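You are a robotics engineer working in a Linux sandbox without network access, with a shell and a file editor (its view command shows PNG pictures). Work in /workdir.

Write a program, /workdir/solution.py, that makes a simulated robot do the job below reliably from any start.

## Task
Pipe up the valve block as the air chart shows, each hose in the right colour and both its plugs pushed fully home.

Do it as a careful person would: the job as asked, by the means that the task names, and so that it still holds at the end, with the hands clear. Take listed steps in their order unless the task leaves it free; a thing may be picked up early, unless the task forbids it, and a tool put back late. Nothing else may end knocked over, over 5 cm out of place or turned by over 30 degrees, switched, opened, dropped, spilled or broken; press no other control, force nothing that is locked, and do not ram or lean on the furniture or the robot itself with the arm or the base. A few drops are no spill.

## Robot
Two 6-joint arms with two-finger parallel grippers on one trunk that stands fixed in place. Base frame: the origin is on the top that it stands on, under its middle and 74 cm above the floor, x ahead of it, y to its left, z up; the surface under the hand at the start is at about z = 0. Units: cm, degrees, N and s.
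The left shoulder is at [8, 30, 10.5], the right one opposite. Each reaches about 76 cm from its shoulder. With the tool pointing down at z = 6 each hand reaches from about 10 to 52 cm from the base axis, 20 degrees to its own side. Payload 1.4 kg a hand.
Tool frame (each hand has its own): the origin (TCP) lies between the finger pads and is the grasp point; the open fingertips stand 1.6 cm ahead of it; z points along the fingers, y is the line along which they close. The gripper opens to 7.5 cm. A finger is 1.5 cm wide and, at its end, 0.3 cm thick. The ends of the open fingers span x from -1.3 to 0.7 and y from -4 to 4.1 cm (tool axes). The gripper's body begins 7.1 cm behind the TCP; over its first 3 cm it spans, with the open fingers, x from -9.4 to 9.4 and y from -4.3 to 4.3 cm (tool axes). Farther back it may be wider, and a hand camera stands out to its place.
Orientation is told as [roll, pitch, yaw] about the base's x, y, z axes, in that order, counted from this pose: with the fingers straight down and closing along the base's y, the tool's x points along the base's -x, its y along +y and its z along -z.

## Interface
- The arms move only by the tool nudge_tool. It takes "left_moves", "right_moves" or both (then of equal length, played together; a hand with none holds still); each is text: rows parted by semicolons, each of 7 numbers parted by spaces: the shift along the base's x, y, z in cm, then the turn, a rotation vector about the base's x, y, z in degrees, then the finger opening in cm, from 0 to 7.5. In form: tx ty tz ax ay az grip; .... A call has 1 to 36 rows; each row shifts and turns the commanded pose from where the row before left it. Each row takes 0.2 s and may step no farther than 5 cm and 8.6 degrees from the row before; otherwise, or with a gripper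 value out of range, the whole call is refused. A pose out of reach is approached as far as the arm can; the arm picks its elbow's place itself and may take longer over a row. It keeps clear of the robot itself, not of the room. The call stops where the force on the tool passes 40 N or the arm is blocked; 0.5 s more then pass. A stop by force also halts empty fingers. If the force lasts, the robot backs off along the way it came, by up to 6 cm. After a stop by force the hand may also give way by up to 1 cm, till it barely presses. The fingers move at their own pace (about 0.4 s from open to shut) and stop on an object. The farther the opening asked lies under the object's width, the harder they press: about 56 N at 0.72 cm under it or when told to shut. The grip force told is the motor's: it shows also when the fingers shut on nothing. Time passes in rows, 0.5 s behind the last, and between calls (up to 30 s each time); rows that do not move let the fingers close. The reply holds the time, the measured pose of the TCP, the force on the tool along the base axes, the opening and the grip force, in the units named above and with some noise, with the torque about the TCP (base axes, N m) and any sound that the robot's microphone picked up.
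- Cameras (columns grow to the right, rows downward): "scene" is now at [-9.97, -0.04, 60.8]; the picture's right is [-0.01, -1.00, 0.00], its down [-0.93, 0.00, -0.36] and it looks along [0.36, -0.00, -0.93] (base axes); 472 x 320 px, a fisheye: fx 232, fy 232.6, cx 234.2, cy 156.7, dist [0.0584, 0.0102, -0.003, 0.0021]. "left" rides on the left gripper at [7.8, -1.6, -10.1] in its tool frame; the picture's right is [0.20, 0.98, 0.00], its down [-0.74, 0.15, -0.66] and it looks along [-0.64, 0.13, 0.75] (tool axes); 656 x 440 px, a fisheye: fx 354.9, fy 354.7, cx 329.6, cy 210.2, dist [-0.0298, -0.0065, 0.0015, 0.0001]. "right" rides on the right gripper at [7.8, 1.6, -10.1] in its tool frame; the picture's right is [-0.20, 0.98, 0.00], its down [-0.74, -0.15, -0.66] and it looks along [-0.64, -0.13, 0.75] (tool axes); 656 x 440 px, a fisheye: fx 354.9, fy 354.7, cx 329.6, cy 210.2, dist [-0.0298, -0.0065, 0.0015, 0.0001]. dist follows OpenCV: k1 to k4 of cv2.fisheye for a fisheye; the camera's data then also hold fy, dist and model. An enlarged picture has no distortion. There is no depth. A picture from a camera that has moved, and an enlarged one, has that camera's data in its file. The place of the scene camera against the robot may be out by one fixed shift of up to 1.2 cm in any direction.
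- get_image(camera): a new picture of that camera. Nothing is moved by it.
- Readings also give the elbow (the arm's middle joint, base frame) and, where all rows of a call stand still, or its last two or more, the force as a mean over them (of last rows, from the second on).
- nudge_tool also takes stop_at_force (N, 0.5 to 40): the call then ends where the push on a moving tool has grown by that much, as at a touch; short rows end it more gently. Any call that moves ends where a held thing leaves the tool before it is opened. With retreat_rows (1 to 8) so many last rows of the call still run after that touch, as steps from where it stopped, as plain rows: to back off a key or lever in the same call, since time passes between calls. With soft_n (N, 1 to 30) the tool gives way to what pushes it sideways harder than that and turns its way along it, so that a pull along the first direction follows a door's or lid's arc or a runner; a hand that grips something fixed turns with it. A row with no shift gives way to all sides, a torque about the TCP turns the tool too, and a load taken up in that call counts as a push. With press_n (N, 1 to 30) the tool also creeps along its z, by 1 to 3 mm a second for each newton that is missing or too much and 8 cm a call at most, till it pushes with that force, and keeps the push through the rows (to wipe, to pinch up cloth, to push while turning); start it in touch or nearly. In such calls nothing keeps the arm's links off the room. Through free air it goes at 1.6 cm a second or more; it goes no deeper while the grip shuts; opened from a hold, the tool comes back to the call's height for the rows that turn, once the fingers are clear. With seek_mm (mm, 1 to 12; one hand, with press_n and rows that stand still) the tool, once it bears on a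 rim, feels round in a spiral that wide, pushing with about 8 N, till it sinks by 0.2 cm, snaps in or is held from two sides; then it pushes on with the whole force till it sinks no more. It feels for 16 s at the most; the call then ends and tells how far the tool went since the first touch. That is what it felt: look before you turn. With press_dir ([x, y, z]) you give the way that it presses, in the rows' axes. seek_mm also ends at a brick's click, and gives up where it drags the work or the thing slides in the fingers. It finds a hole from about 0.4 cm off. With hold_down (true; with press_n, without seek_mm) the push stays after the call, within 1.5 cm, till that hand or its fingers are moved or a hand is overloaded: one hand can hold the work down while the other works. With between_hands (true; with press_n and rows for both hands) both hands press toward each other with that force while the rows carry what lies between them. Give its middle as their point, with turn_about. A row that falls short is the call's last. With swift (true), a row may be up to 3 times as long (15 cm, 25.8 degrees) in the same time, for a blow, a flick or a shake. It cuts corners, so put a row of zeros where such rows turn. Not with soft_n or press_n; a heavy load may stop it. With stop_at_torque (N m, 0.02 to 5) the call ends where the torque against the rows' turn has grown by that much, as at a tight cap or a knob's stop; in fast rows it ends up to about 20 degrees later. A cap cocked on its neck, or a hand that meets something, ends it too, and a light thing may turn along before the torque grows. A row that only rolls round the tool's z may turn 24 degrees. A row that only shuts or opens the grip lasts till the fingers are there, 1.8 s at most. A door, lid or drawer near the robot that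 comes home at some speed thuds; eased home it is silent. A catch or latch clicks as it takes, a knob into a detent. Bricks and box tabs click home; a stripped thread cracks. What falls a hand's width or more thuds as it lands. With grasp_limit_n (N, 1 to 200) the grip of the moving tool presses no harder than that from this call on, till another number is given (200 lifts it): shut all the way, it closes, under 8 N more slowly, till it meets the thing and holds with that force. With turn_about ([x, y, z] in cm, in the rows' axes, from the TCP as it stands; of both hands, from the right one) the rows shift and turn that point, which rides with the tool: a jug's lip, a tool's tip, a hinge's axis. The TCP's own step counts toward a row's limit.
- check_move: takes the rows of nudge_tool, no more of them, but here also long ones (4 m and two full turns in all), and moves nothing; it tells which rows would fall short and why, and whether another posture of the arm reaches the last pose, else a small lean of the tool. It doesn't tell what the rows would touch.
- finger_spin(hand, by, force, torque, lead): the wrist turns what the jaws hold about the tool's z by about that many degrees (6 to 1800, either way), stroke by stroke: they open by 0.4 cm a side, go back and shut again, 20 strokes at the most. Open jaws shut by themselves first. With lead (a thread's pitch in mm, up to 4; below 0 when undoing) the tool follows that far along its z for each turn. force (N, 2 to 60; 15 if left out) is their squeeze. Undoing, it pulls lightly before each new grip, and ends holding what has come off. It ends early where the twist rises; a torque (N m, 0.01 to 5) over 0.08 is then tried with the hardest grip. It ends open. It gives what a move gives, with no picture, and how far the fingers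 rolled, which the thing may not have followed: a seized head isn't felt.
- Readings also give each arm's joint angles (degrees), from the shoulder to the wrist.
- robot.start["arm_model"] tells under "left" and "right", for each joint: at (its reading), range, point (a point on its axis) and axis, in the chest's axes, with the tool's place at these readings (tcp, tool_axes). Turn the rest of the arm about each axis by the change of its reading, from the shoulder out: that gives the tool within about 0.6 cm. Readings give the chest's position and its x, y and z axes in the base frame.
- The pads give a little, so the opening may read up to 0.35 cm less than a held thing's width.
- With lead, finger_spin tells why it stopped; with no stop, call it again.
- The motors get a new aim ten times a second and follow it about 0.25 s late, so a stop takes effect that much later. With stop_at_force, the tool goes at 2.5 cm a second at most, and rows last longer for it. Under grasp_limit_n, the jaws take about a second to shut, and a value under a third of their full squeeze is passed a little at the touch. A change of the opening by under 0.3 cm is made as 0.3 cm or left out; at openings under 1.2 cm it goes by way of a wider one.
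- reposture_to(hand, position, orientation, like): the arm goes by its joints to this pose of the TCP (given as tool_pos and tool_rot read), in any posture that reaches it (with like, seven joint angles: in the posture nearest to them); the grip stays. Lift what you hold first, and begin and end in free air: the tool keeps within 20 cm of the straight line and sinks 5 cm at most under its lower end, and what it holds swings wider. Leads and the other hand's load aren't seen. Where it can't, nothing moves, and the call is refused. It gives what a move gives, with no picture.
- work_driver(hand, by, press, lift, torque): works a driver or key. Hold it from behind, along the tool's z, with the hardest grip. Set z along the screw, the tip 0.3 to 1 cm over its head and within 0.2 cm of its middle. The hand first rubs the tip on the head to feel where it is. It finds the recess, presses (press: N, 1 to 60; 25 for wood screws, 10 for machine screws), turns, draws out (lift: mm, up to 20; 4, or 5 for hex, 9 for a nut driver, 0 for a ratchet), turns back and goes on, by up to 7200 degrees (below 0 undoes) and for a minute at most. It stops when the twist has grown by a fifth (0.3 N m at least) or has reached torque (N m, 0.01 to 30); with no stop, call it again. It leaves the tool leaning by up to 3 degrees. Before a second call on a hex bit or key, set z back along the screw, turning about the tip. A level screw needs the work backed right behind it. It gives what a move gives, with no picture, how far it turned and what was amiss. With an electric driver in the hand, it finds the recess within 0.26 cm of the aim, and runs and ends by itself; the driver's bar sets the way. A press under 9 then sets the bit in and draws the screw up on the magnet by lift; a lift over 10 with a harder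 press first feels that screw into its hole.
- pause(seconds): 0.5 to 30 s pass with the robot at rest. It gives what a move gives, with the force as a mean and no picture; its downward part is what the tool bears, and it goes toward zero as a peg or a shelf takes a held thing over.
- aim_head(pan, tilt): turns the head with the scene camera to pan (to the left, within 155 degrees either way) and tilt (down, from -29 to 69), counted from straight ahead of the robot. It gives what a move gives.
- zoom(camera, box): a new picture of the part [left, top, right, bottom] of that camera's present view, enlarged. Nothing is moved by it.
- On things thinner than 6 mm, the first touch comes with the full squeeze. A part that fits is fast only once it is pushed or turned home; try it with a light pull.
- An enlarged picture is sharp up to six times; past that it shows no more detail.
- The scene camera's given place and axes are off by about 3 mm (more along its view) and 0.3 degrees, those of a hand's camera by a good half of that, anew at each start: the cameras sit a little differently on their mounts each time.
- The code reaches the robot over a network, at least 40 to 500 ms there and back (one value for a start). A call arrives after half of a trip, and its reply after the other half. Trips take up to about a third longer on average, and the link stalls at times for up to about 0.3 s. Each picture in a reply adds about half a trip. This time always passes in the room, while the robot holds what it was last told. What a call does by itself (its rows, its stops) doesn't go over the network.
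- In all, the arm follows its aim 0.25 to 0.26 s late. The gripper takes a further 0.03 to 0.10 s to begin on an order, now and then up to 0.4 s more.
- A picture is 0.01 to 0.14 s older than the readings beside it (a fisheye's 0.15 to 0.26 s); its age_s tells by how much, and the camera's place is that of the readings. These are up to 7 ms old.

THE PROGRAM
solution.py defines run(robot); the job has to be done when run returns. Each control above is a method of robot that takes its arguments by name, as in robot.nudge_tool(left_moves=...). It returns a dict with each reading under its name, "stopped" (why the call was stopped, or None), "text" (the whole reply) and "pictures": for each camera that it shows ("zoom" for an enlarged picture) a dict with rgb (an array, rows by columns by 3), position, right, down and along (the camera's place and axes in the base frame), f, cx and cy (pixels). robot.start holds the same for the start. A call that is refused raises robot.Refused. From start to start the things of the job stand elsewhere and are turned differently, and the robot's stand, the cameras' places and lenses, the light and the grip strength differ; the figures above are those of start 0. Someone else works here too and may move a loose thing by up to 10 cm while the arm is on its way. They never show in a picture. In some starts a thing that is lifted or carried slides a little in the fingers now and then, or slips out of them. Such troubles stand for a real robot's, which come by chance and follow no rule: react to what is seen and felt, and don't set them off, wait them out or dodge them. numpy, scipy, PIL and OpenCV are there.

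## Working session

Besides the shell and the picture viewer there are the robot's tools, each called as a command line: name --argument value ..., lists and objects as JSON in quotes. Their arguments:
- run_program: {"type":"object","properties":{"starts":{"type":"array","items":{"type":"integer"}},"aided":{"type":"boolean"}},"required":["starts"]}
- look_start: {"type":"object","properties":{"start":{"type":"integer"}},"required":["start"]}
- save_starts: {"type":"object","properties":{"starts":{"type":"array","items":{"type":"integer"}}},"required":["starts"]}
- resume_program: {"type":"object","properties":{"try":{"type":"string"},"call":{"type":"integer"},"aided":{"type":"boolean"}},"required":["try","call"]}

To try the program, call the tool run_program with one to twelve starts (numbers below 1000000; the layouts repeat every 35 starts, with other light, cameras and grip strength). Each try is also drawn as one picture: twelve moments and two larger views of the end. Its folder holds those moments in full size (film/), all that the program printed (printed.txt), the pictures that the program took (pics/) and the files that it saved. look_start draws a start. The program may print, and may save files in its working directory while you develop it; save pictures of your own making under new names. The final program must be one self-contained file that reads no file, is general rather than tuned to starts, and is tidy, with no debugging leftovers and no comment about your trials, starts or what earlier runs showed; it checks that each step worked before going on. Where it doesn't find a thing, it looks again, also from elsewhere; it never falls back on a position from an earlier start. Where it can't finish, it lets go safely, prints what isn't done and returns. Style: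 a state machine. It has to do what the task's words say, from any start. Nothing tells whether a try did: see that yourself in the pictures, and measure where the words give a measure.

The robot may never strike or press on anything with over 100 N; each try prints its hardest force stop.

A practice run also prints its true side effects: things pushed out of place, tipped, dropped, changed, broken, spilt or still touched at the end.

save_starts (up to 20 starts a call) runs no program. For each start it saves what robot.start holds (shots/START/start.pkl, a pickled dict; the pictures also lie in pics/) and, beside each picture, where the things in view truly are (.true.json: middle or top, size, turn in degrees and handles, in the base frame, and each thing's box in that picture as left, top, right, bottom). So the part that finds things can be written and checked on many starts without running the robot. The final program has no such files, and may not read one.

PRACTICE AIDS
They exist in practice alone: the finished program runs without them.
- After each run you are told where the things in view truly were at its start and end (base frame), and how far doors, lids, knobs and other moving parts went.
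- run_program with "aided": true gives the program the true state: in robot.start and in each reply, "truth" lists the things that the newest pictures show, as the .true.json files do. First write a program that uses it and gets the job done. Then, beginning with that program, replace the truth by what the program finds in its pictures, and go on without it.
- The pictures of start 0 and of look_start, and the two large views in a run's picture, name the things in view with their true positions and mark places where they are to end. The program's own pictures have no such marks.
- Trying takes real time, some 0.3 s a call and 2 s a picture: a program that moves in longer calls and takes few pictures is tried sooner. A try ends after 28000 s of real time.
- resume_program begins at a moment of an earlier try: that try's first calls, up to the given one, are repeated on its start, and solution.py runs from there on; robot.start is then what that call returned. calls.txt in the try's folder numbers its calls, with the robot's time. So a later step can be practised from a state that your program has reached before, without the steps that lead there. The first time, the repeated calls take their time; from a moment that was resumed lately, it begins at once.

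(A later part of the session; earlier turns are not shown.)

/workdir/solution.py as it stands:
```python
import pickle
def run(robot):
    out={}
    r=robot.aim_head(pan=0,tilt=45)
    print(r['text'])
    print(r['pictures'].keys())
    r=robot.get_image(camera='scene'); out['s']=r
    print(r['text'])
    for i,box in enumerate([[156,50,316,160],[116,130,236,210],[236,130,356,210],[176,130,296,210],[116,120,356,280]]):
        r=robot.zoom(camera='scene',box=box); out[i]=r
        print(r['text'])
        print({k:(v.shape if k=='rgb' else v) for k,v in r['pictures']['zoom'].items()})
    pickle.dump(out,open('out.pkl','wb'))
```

View /workdir/pics/m.png

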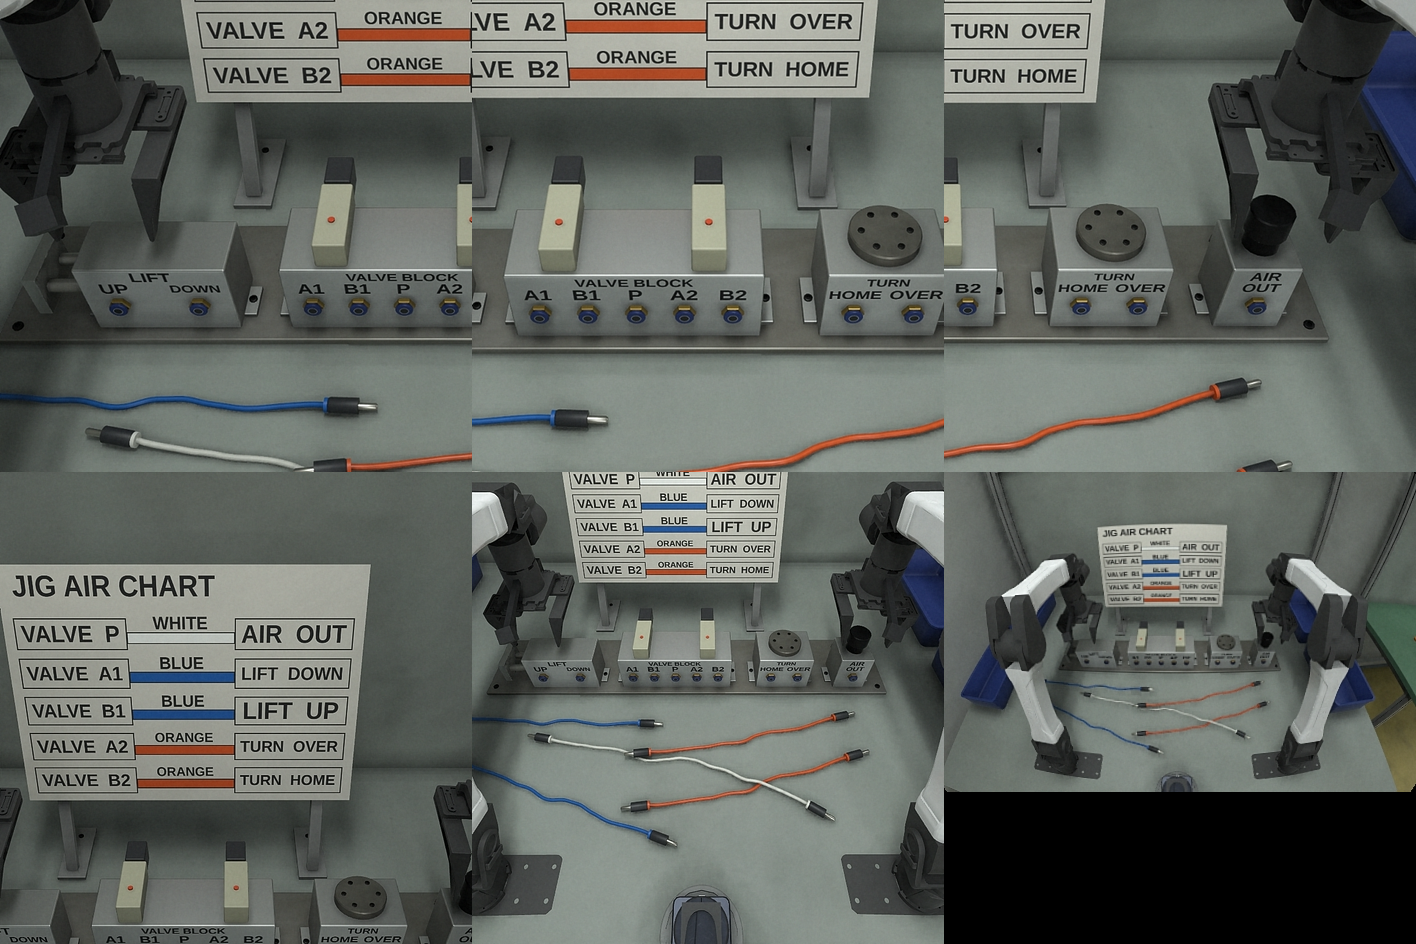

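View /workdir/runs/003_start0/film.png

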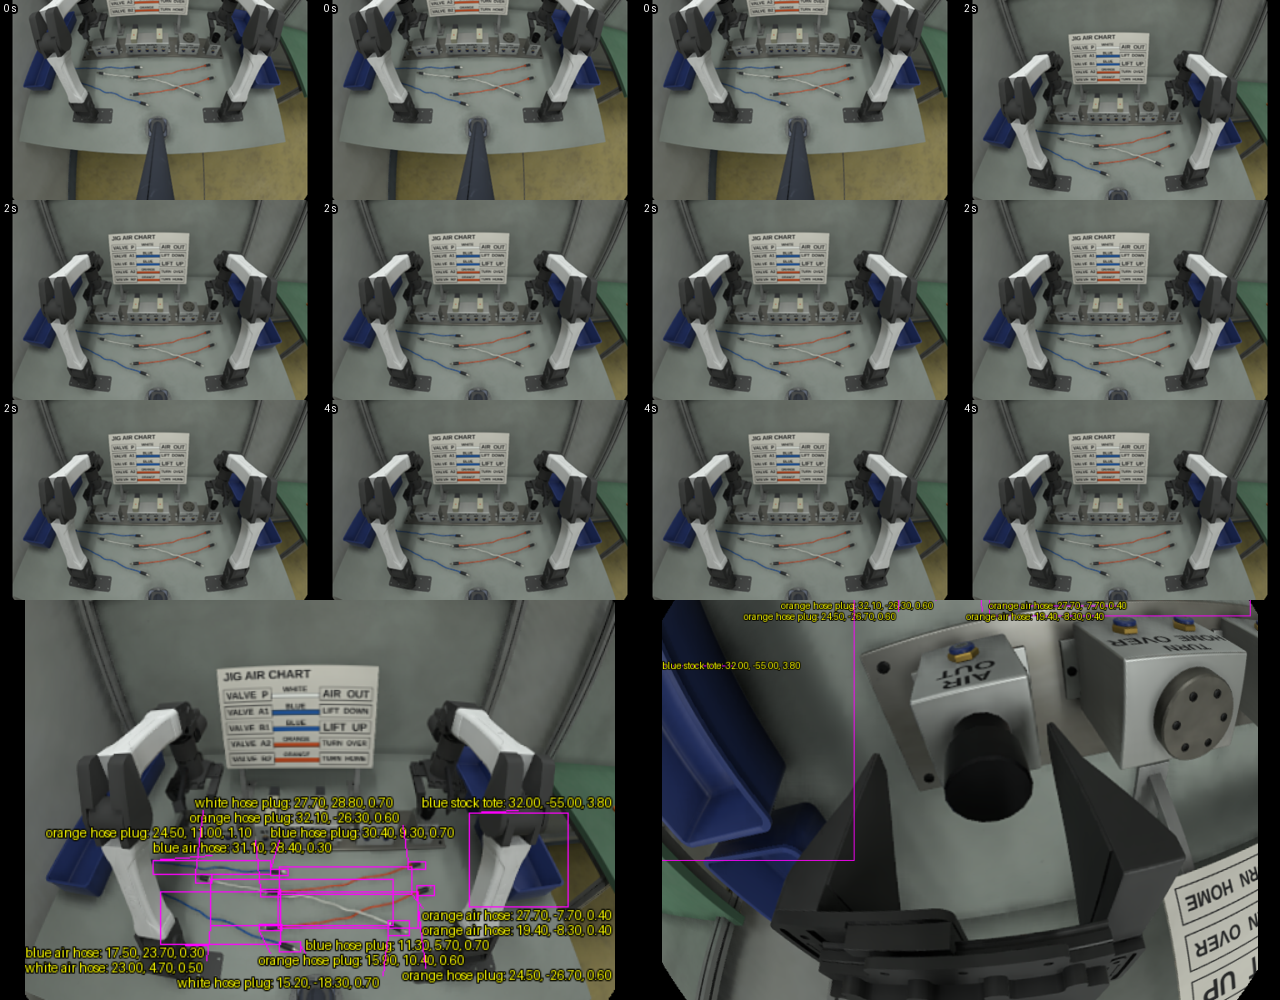

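```bash
mkdir -p /workdir/dev; cd /workdir; cat > dev/base.py <<'EOF'
import pickle, time
import numpy as np, cv2
from scipy.spatial.transform import Rotation as Rot
R0=np.diag([-1.,1,-1])
def rpy(a): return Rot.from_euler('xyz',a,degrees=True).as_matrix()@R0
def torpy(R): return Rot.from_matrix(R@R0).as_euler('xyz',degrees=True)
class X:
    def __init__(s,robot):
        s.robot=robot; s.last=robot.start; s.log=[]
        s.cmd={h:(np.array(s.last[h+'_tool_pos']),rpy(s.last[h+'_tool_rot'])) for h in('left','right')}
        s.grip={h:s.last[h+'_grip_width'] for h in('left','right')}
    def show(s,h,tag=''):
        r=s.last
        print(tag,h,'t',r['time_s'],'cmd',np.round(s.cmd[h][0],2),np.round(torpy(s.cmd[h][1]),1),'pos',r[h+'_tool_pos'],r[h+'_tool_rot'],'F',r[h+'_contact_force'],'w',r[h+'_grip_width'],r[h+'_grasp_force'],'q',r[h+'_joint angles'],r['stopped'],list(r['pictures']))
    def nudge(s,h,rows,**k):
        txt='; '.join(' '.join('%.3f'%v for v in r) for r in rows)
        s.last=s.robot.nudge_tool(**{h+'_moves':txt},**k)
        p,R=s.cmd[h]
        for r in rows:
            p=p+np.array(r[:3]); R=Rot.from_rotvec(r[3:6],degrees=True).as_matrix()@R
        s.cmd[h]=(p,R); s.grip[h]=rows[-1][6]
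        return s.last
    def go(s,h,p,a,grip=None,step=2.5,still=2,**k):
        p0,Ra=s.cmd[h]; R=rpy(a) if np.ndim(a)==1 else a
        d=np.array(p)-p0; w=Rot.from_matrix(R@Ra.T).as_rotvec(degrees=True)
        n=int(max(1,np.ceil(np.linalg.norm(d)/step),np.ceil(np.linalg.norm(w)/6)))
        g=s.grip[h] if grip is None else grip
        g=min(g,7.5)
        s.nudge(h,[[*(d/n),*(w/n),g]]*n+[[0]*6+[g]]*still,**k)
        s.show(h,'go')
        return s.last
    def pic(s,c,tag='',box=None):
        r=s.robot.get_image(camera=c) if box is None else s.robot.zoom(camera=c,box=box)
        p=dict(r['pictures'][c if box is None else 'zoom']); p['tag']=tag; p['cam']=c; p['truth']=r.get('truth')
        p['read']={k:v for k,v in s.last.items() if k not in('pictures','truth','arm_model')}
        s.log.append(p); return p
    def save(s): pickle.dump(s.log,open('out.pkl','wb'))
EOF
cat > dev/e1.py <<'EOF'
def run(robot):
    x=X(robot)
    t=time.time()
    x.go('left',[30,29.6,13],[0,0,0]); print(time.time()-t, x.last['text'])
    x.nudge('left',[[0]*6+[7.5]]*3); x.show('left')
    x.nudge('left',[[0]*6+[7.5]]*3); x.show('left')
    x.go('right',[30,-29.4,13],[0,0,0])
    x.go('left',[30,12,8],[0,0,0],grip=1.4)
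    x.pic('left','l0')
    x.go('right',[28,-6,9],[0,-40,90])
    x.pic('right','side')
    x.go('right',[30,-20,13],[0,0,0])
    x.pic('right','r0')
    for i in range(6):
        x.nudge('left',[[0.1,0,0,0,0,0,1.4]]+[[0]*6+[1.4]]*2); x.show('left')
    for i in range(6):
        x.nudge('left',[[0,0.1,0,0,0,0,1.4]]+[[0]*6+[1.4]]*2); x.show('left')
    for i in range(6):
        x.nudge('left',[[0,0,0.1,0,0,0,1.4]]+[[0]*6+[1.4]]*2); x.show('left')
    x.go('left',[32,8,6],[0,-20,0],grip=3)
    x.pic('left','l1')
    x.pic('left','l1z',[230,50,430,250])
    robot.aim_head(pan=0,tilt=50)
    x.pic('scene')
    x.save()
EOF
cat dev/base.py dev/e1.py > solution.py
cat > dev/mont.py <<'EOF'
import sys,pickle,cv2,numpy as np
def mont(ims,cols=3,out='/workdir/pics/m.png',tags=None,scale=1):
    if scale!=1: ims=[cv2.resize(i,None,fx=scale,fy=scale,interpolation=cv2.INTER_AREA if scale<1 else cv2.INTER_CUBIC) for i in ims]
    H=max(i.shape[0] for i in ims);W=max(i.shape[1] for i in ims)
    rows=(len(ims)+cols-1)//cols
    M=np.zeros((rows*H,cols*W,3),np.uint8)
    for k,i in enumerate(ims):
        if i.ndim==2: i=np.dstack([i]*3)
        M[k//cols*H:k//cols*H+i.shape[0],k%cols*W:k%cols*W+i.shape[1]]=i
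        if tags: cv2.putText(M,str(tags[k]),(k%cols*W+4,k//cols*H+14),0,0.5,(255,255,0),1,cv2.LINE_AA)
    cv2.imwrite(out,M[:,:,::-1])
if __name__=='__main__':
    L=pickle.load(open(sys.argv[1]+'/out.pkl','rb'))
    idx=eval(sys.argv[2]) if len(sys.argv)>2 else range(len(L))
    mont([L[i]['rgb'] for i in idx],tags=[f"{i} {L[i]['tag']}" for i in idx],cols=int(sys.argv[3]) if len(sys.argv)>3 else 3,scale=float(sys.argv[4]) if len(sys.argv)>4 else 1)
EOF
```

```text
(no output)
```

run_program --starts '[0]'

```text
start 0: the program ran to its end; ended at 48 s after 33 calls; force stops 0; side effects: none; picture: runs/004_start0/film.png
truly, at the start (base frame, cm): blue air hose middle [31.1, 28.4, 0.3]; blue hose plug middle [31.7, 47.4, 0.7], turned 177.0 degrees; blue hose plug middle [30.4, 9.3, 0.7], turned -2.0 degrees; blue air hose middle [17.5, 23.7, 0.3]; blue hose plug middle [23.6, 41.8, 0.7], turned 160.0 degrees; blue hose plug middle [11.3, 5.7, 0.7], turned -18.0 degrees; orange air hose middle [27.7, -7.7, 0.4]; orange hose plug middle [24.5, 11.0, 1.1], turned -179.0 degrees; orange hose plug middle [32.1, -26.3, 0.6], turned 13.0 degrees; orange air hose middle [19.4, -8.3, 0.4]; orange hose plug middle [15.9, 10.4, 0.6], turned -173.0 degrees; orange hose plug middle [24.5, -26.7, 0.6], turned 15.0 degrees; white air hose middle [23.0, 4.7, 0.5]; white hose plug middle [27.7, 28.8, 0.7], turned 169.0 degrees; white hose plug middle [15.2, -18.3, 0.7], turned -61.0 degrees; blue stock tote middle [32.0, -55.0, 3.8], turned -90.0 degrees
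truly, at the end (base frame, cm): blue air hose middle [31.1, 28.4, 0.3]; blue hose plug middle [31.7, 47.4, 0.7], turned 177.0 degrees; blue hose plug middle [30.4, 9.3, 0.7], turned -2.0 degrees; blue air hose middle [17.5, 23.7, 0.3]; blue hose plug middle [11.3, 5.7, 0.7], turned -18.0 degrees; orange air hose middle [27.7, -7.7, 0.4]; orange hose plug middle [24.5, 11.0, 1.1], turned -179.0 degrees; orange hose plug middle [32.1, -26.3, 0.6], turned 13.0 degrees; orange air hose middle [19.4, -8.3, 0.4]; orange hose plug middle [15.9, 10.4, 0.6], turned -173.0 degrees; orange hose plug middle [24.5, -26.7, 0.6], turned 15.0 degrees; white air hose middle [23.0, 4.7, 0.5]; white hose plug middle [27.7, 28.8, 0.7], turned 169.0 degrees; white hose plug middle [15.2, -18.3, 0.7], turned -61.0 degrees; blue stock tote middle [32.0, -55.0, 3.8], turned -90.0 degrees
F [-1.4, 1.9, -0.9] w 1.43 0.1 q [32.0, 15.6, 0.0, 97.0, 67.8, 89.6, 31.9] None []
 left t 27.2 cmd [30.6 12.   8. ] [-0.  0.  0.] pos [30.34, 12.0, 8.05] [-0.2, 0.5, 0.1] F [-2.4, 1.1, -0.9] w 1.43 0.0 q [31.8, 15.7, 0.0, 96.9, 67.7, 89.6, 31.9] None []
 left t 28.5 cmd [30.6 12.1  8. ] [-0.  0.  0.] pos [30.4, 12.0, 8.1] [-0.3, 0.4, 0.1] F [-2.5, 0.8, -0.6] w 1.43 0.0 q [31.8, 15.7, 0.0, 96.8, 67.8, 89.6, 31.9] None []
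 left t 29.8 cmd [30.6 12.2  8. ] [-0.  0.  0.] pos [30.46, 12.07, 8.11] [-0.3, 0.4, 0.3] F [1.2, -0.9, 0.4] w 1.43 0.0 q [31.6, 15.7, 0.0, 96.8, 67.7, 89.6, 31.9] None []
 left t 31.1 cmd [30.6 12.3  8. ] [-0.  0.  0.] pos [30.42, 12.15, 8.05] [-0.2, 0.5, 0.4] F [1.6, -1.3, 1.6] w 1.43 0.0 q [31.5, 15.6, 0.0, 97.0, 67.7, 89.6, 31.9] None []
 left t 32.5 cmd [30.6 12.4  8. ] [-0.  0.  0.] pos [30.45, 12.2, 8.06] [-0.2, 0.5, 0.4] F [0.2, -0.4, -0.5] w 1.43 0.0 q [31.4, 15.6, 0.0, 97.0, 67.7, 89.6, 31.8] None []
 left t 33.8 cmd [30.6 12.5  8. ] [-0.  0.  0.] pos [30.49, 12.35, 8.03] [-0.1, 0.6, 0.4] F [1.2, -1.6, 0.7] w 1.43 0.0 q [31.2, 15.6, 0.0, 97.1, 67.7, 89.6, 31.5] None []
 left t 35.1 cmd [30.6 12.6  8. ] [-0.  0.  0.] pos [30.41, 12.48, 7.95] [0.0, 0.8, 0.4] F [1.2, -1.0, 0.1] w 1.43 0.1 q [31.1, 15.5, 0.0, 97.4, 67.7, 89.6, 31.4] None []
 left t 36.4 cmd [30.6 12.6  8.1] [-0.  0.  0.] pos [30.49, 12.46, 8.02] [-0.1, 0.6, 0.4] F [-0.5, 0.1, -1.1] w 1.43 0.0 q [31.0, 15.6, 0.0, 97.2, 67.8, 89.6, 31.4] None []
 left t 37.8 cmd [30.6 12.6  8.2] [-0.  0.  0.] pos [30.47, 12.43, 8.06] [-0.1, 0.6, 0.3] F [-0.4, -0.5, -0.8] w 1.43 0.1 q [31.1, 15.5, 0.0, 97.2, 67.8, 89.6, 31.4] None []
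 left t 39.1 cmd [30.6 12.6  8.3] [-0.  0.  0.] pos [30.53, 12.43, 8.16] [-0.2, 0.4, 0.4] F [-0.1, -0.9, -0.6] w 1.43 0.0 q [31.0, 15.4, 0.0, 97.1, 67.8, 89.6, 31.4] None []
 left t 40.4 cmd [30.6 12.6  8.4] [-0.  0.  0.] pos [30.56, 12.41, 8.28] [-0.3, 0.3, 0.4] F [1.0, -0.6, -0.3] w 1.43 0.1 q [31.0, 15.3, 0.0, 96.8, 68.0, 89.6, 31.4] None []
 left t 41.8 cmd [30.6 12.6  8.5] [-0.  0.  0.] pos [30.54, 12.41, 8.3] [-0.3, 0.3, 0.3] F [0.8, -1.0, -0.5] w 1.43 0.0 q [31.0, 15.3, 0.0, 96.8, 68.0, 89.6, 31.4] None []
 left t 43.1 cmd [30.6 12.6  8.6] [-0.  0.  0.] pos [30.64, 12.37, 8.45] [-0.3, 0.2, 0.4] F [-0.6, -0.6, -0.7] w 1.43 0.1 q [31.0, 15.3, 0.0, 96.4, 68.3, 89.6, 31.4] None []
go left t 45.0 cmd [32.  8.  6.] [ -0. -20.  -0.] pos [31.71, 8.1, 5.91] [0.3, -19.0, -0.6] F [2.0, -0.4, 0.0] w 3.04 0.1 q [41.9, 10.1, 0.0, 108.0, 47.6, 102.6, 39.8] None []
```

```bash
cd /workdir; head -36 runs/004_start0/printed.txt; python3 dev/mont.py runs/004_start0
```

```text
go left t 1.9 cmd [30.  29.6 13. ] [ 0.  0. -0.] pos [29.89, 29.55, 13.03] [-0.5, 0.5, 0.0] F [1.4, 0.4, -0.1] w 7.49 0.1 q [0.7, 2.8, 0.0, 100.7, 77.0, 89.5, 0.6] None []
1.1762568950653076 time_s: 1.9
left_tool_pos: [29.89, 29.55, 13.03]
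left_tool_rot: [-0.5, 0.5, 0.0]
left_contact_force: [1.4, 0.4, -0.1]
left_mean force: [0.8, 0.35, 0.85]
left_moment: [-0.03, 0.05, -0.01]
left_grip_width: 7.49
left_grasp_force: 0.1
left_joint angles: [0.7, 2.8, 0.0, 100.7, 77.0, 89.5, 0.6]
left_elbow: [9.28, 29.98, 36.89]
right_tool_pos: [39.95, -29.36, 13.02]
right_tool_rot: [1.2, -0.3, -0.6]
right_contact_force: [-1.2, -0.5, 0.4]
right_mean force: [0.0, 0.05, 0.1]
right_moment: [-0.01, 0.01, 0.05]
right_grip_width: 7.49
right_grasp_force: 0.1
right_joint angles: [0.4, 24.9, 0.0, 72.9, 81.9, 88.8, 1.0]
right_elbow: [19.1, -29.91, 34.38]
left joints allow a turn about the tool's z of: [120.0, -120.0]
chest position: [0.01, -0.0, 10.5]
chest axes: [[1.0, 0.0, 0.0], [0.0, 1.0, 0.0], [0.0, 0.0, 1.0]]
head pan, tilt: [-0.3, 68.8]
 left t 3.2 cmd [30.  29.6 13. ] [ 0.  0. -0.] pos [29.9, 29.54, 13.03] [-0.5, 0.5, -0.1] F [0.3, 0.2, 0.0] w 7.49 0.0 q [0.7, 2.8, 0.0, 100.7, 77.0, 89.5, 0.6] None []
 left t 4.5 cmd [30.  29.6 13. ] [ 0.  0. -0.] pos [29.9, 29.54, 13.03] [-0.5, 0.5, -0.1] F [0.0, 0.6, 0.7] w 7.49 0.0 q [0.7, 2.8, 0.0, 100.7, 77.0, 89.5, 0.6] None []
go right t 6.4 cmd [ 30.  -29.4  13. ] [-0.  0.  0.] pos [29.88, -29.3, 12.91] [0.5, 0.3, 0.0] F [0.5, -0.4, 0.3] w 7.49 0.1 q [1.1, 2.6, 0.0, 101.1, 76.7, 89.5, 1.1] None []
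go left t 9.2 cmd [30. 12.  8.] [-0.  0.  0.] pos [29.72, 12.07, 8.13] [-0.2, 0.7, -0.4] F [-1.8, 1.2, -1.7] w 1.43 0.0 q [32.3, 14.6, 0.0, 98.1, 67.7, 89.5, 31.9] None []
go right t 14.0 cmd [28. -6.  9.] [ -0. -40.  90.] pos [27.88, -6.21, 9.04] [0.1, -39.3, 89.3] F [-0.7, -0.1, -0.2] w 7.49 0.1 q [37.3, -5.4, 0.0, 121.7, 37.0, 60.0, -44.7] None []
go right t 18.9 cmd [ 30. -20.  13.] [0. 0. 0.] pos [30.03, -19.78, 12.96] [0.6, -0.3, 0.8] F [-1.6, -0.3, -1.3] w 7.49 0.0 q [19.6, 6.1, 0.0, 97.1, 76.3, 89.6, 18.8] None []
 left t 20.5 cmd [30.1 12.   8. ] [-0.  0.  0.] pos [29.82, 12.07, 8.12] [-0.2, 0.6, -0.3] F [-1.3, 0.7, -0.8] w 1.43 0.0 q [32.2, 14.7, 0.0, 98.0, 67.7, 89.5, 31.9] None []
 left t 21.9 cmd [30.2 12.   8. ] [-0.  0.  0.] pos [29.96, 11.99, 8.11] [-0.2, 0.6, -0.3] F [-1.2, 0.7, -0.9] w 1.43 0.0 q [32.2, 15.0, 0.0, 97.6, 67.7, 89.5, 31.9] None []
 left t 23.2 cmd [30.3 12.   8. ] [-0.  0.  0.] pos [30.1, 11.96, 8.09] [-0.2, 0.6, -0.2] F [-1.5, 1.8, -0.5] w 1.43 0.1 q [32.1, 15.3, 0.0, 97.4, 67.7, 89.6, 31.9] None []
 left t 24.5 cmd [30.4 12.   8. ] [-0.  0.  0.] pos [30.11, 11.96, 8.09] [-0.2, 0.5, -0.2] F [-2.1, 1.2, 0.1] w 1.43 0.0 q [32.1, 15.3, 0.0, 97.3, 67.7, 89.6, 31.9] None []
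 left t 25.8 cmd [30.5 12.   8. ] [-0.  0.  0.] pos [30.29, 11.97, 8.09] [-0.2, 0.5, 0.0] F [-1.4, 1.9, -0.9] w 1.43 0.1 q [32.0, 15.6, 0.0, 97.0, 67.8, 89.6, 31.9] None []
 left t 27.2 cmd [30.6 12.   8. ] [-0.  0.  0.] pos [30.34, 12.0, 8.05] [-0.2, 0.5, 0.1] F [-2.4, 1.1, -0.9] w 1.43 0.0 q [31.8, 15.7, 0.0, 96.9, 67.7, 89.6, 31.9] None []
```

View /workdir/pics/m.png

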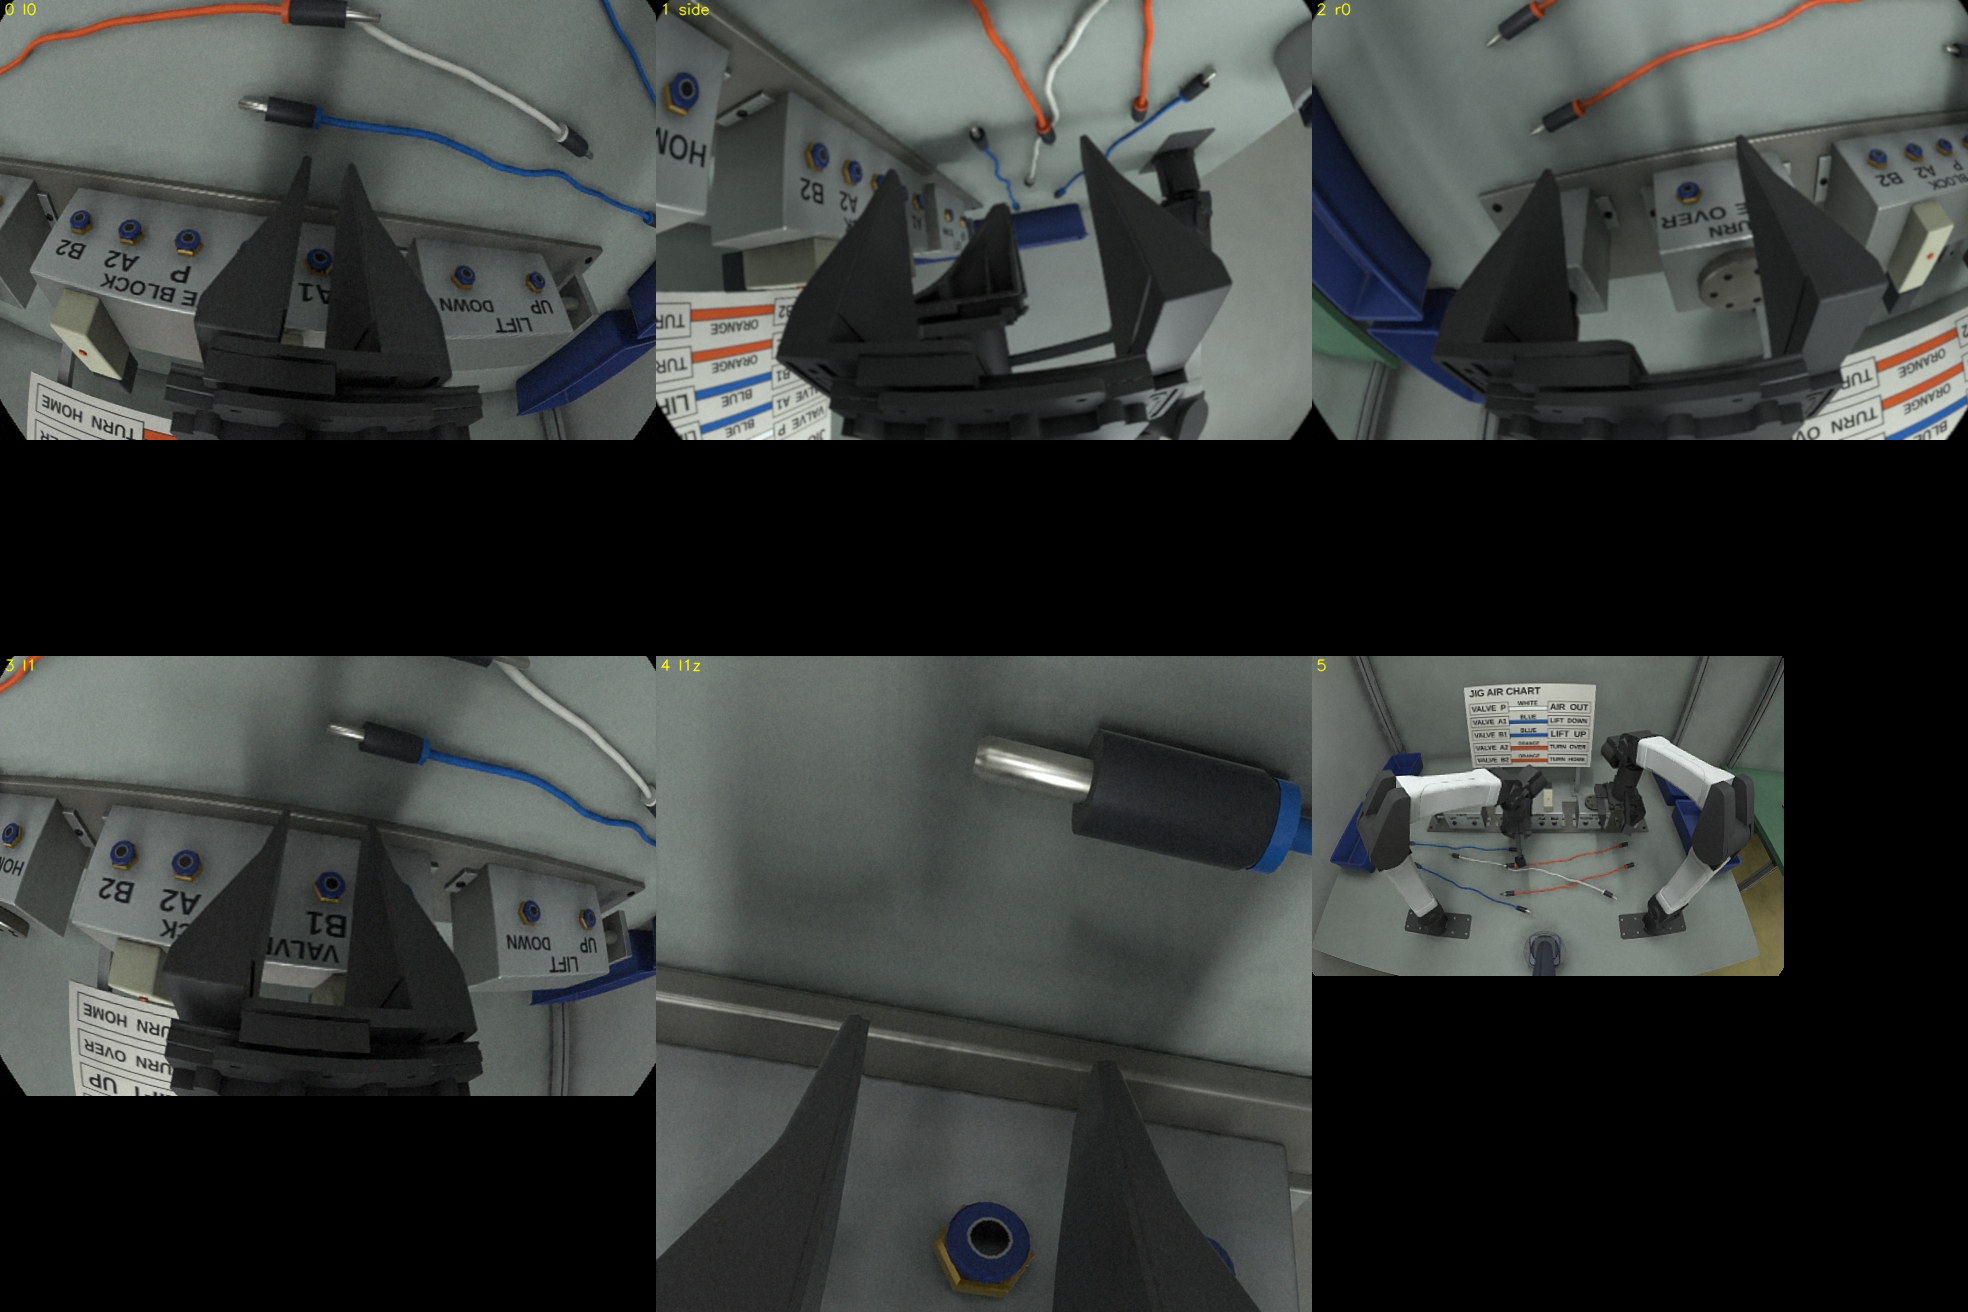

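```bash
cd /workdir; cat > dev/e2.py <<'EOF'
def run(robot):
    x=X(robot)
    x.go('left',[30,42,18],[0,-20,15]); x.go('right',[30,-42,18],[0,-20,-15])
    robot.aim_head(pan=0,tilt=50)
    x.pic('scene')
    for cx in (145,190,235,280,325):
        x.pic('scene','s%d'%cx,[cx-38,125,cx+38,201])
    x.pic('scene','hoses',[150,150,320,280])
    for y in (25,12,0):
        x.go('left',[26,y,8],[0,-25,0])
        x.pic('left','l%d'%y)
        x.pic('left','lz%d'%y,[160,40,500,380])
    x.go('left',[30,42,18],[0,-20,15])
    for y in (-22,-10,2):
        x.go('right',[26,y,8],[0,-25,0])
        x.pic('right','r%d'%y)
        x.pic('right','rz%d'%y,[160,40,500,380])
    x.go('left',[28,22,10],[0,0,0],grip=1.4)
    x.go('right',[27,2,13],[0,-40,90])
    x.pic('right','side',[200,60,480,340])
    x.go('right',[28,-20,13],[0,0,0])
    x.save()
EOF
cat dev/base.py dev/e2.py > solution.py
```

```text
(no output)
```

run_program --starts '[0]' --aided true

```text
start 0: the program ran to its end; ended at 44 s after 33 calls; force stops 0; side effects: none; picture: runs/005_start0/film.png
truly, at the start (base frame, cm): blue air hose middle [31.1, 28.4, 0.3]; blue hose plug middle [31.7, 47.4, 0.7], turned 177.0 degrees; blue hose plug middle [30.4, 9.3, 0.7], turned -2.0 degrees; blue air hose middle [17.5, 23.7, 0.3]; blue hose plug middle [23.6, 41.8, 0.7], turned 160.0 degrees; blue hose plug middle [11.3, 5.7, 0.7], turned -18.0 degrees; orange air hose middle [27.7, -7.7, 0.4]; orange hose plug middle [24.5, 11.0, 1.1], turned -179.0 degrees; orange hose plug middle [32.1, -26.3, 0.6], turned 13.0 degrees; orange air hose middle [19.4, -8.3, 0.4]; orange hose plug middle [15.9, 10.4, 0.6], turned -173.0 degrees; orange hose plug middle [24.5, -26.7, 0.6], turned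 15.0 degrees; white air hose middle [23.0, 4.7, 0.5]; white hose plug middle [27.7, 28.8, 0.7], turned 169.0 degrees; white hose plug middle [15.2, -18.3, 0.7], turned -61.0 degrees; blue stock tote middle [32.0, -55.0, 3.8], turned -90.0 degrees
truly, at the end (base frame, cm): blue air hose middle [31.1, 28.4, 0.3]; blue hose plug middle [31.7, 47.4, 0.7], turned 177.0 degrees; blue hose plug middle [30.4, 9.3, 0.7], turned -2.0 degrees; blue air hose middle [17.5, 23.7, 0.3]; blue hose plug middle [23.6, 41.8, 0.7], turned 160.0 degrees; blue hose plug middle [11.3, 5.7, 0.7], turned -18.0 degrees; orange air hose middle [27.7, -7.7, 0.4]; orange hose plug middle [24.5, 11.0, 1.1], turned -179.0 degrees; orange hose plug middle [32.1, -26.3, 0.6], turned 13.0 degrees; orange air hose middle [19.4, -8.3, 0.4]; orange hose plug middle [15.9, 10.4, 0.6], turned -173.0 degrees; orange hose plug middle [24.5, -26.7, 0.6], turned 15.0 degrees; white air hose middle [23.0, 4.7, 0.5]; white hose plug middle [27.7, 28.8, 0.7], turned 169.0 degrees; white hose plug middle [15.2, -18.3, 0.7], turned -61.0 degrees; blue stock tote middle [32.0, -55.0, 3.8], turned -90.0 degrees
go left t 2.5 cmd [30. 42. 18.] [  0. -20.  15.] pos [29.74, 42.05, 17.92] [0.1, -19.3, 15.5] F [1.7, 0.8, 0.7] w 7.49 0.1 q [-27.4, -8.2, 0.0, 99.6, 69.7, 86.2, -11.2] None []
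go right t 5.0 cmd [ 30. -42.  18.] [  0. -20. -15.] pos [29.76, -42.0, 17.91] [-0.2, -19.1, -15.5] F [0.7, -0.3, 1.1] w 7.49 0.0 q [-27.3, -8.0, 0.0, 99.3, 69.9, 86.3, -11.2] None []
go left t 11.6 cmd [26. 25.  8.] [  0. -25.  -0.] pos [25.79, 24.99, 7.97] [-0.2, -24.4, -0.7] F [1.3, 0.5, 0.5] w 7.49 0.1 q [16.3, -28.2, 0.0, 136.7, 47.9, 96.2, 14.2] None []
go left t 14.6 cmd [26. 12.  8.] [ -0. -25.   0.] pos [25.85, 11.91, 7.91] [-0.3, -24.7, -0.6] F [-0.8, 1.1, -0.6] w 7.49 0.1 q [46.8, -9.6, 0.0, 123.9, 47.8, 107.3, 43.4] None []
go left t 17.4 cmd [26.  0.  8.] [ -0. -25.   0.] pos [25.91, -0.15, 8.02] [-0.7, -24.8, -0.3] F [-1.4, 2.6, -0.5] w 7.49 0.0 q [60.5, 12.6, 0.0, 100.5, 53.3, 111.0, 57.5] None []
go left t 22.8 cmd [30. 42. 18.] [ -0. -20.  15.] pos [30.12, 42.11, 18.06] [0.4, -20.4, 15.4] F [0.3, 0.4, 0.7] w 7.49 0.0 q [-27.2, -8.4, 0.0, 99.5, 68.8, 86.3, -11.1] None []
go right t 25.9 cmd [ 26. -22.   8.] [ -0. -25.   0.] pos [25.66, -21.97, 8.01] [0.0, -24.4, 0.6] F [-0.1, -1.0, 1.0] w 7.49 0.0 q [25.4, -25.3, 0.0, 134.9, 48.0, 100.0, 22.8] None []
go right t 28.7 cmd [ 26. -10.   8.] [ -0. -25.   0.] pos [25.95, -9.84, 7.95] [0.4, -24.8, 0.4] F [-1.0, -1.1, 0.0] w 7.49 0.1 q [49.8, -5.9, 0.0, 120.6, 48.2, 108.3, 46.5] None []
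go right t 31.5 cmd [26.  2.  8.] [ -0. -25.   0.] pos [25.98, 2.13, 7.93] [0.4, -24.7, 0.3] F [-0.3, -2.2, -0.7] w 7.49 0.0 q [62.0, 16.9, 0.0, 95.4, 55.1, 111.4, 59.2] None []
go left t 35.1 cmd [28. 22. 10.] [ 0.  0. -0.] pos [27.88, 22.15, 10.07] [0.4, 0.2, -0.5] F [-1.1, 0.5, -1.4] w 1.43 0.0 q [16.9, 1.0, 0.0, 109.2, 70.1, 90.3, 16.4] None []
go right t 39.5 cmd [27.  2. 13.] [  0. -40.  90.] pos [27.1, 2.04, 12.99] [-0.6, -40.3, 90.0] F [-1.8, -1.5, -0.6] w 7.49 0.0 q [49.7, 2.5, 0.0, 106.2, 38.0, 65.8, -32.7] None []
go right t 44.3 cmd [ 28. -20.  13.] [0. 0. 0.] pos [28.04, -19.89, 12.91] [0.5, -0.4, 0.6] F [-2.0, -0.3, -1.5] w 7.49 0.1 q [20.8, 1.9, 0.0, 101.7, 75.8, 89.7, 20.2] None []
```

```bash
cd /workdir; python3 dev/mont.py runs/005_start0 "[1,3,5,8,10,19]" 3 0.9
```

```text
(no output)
```

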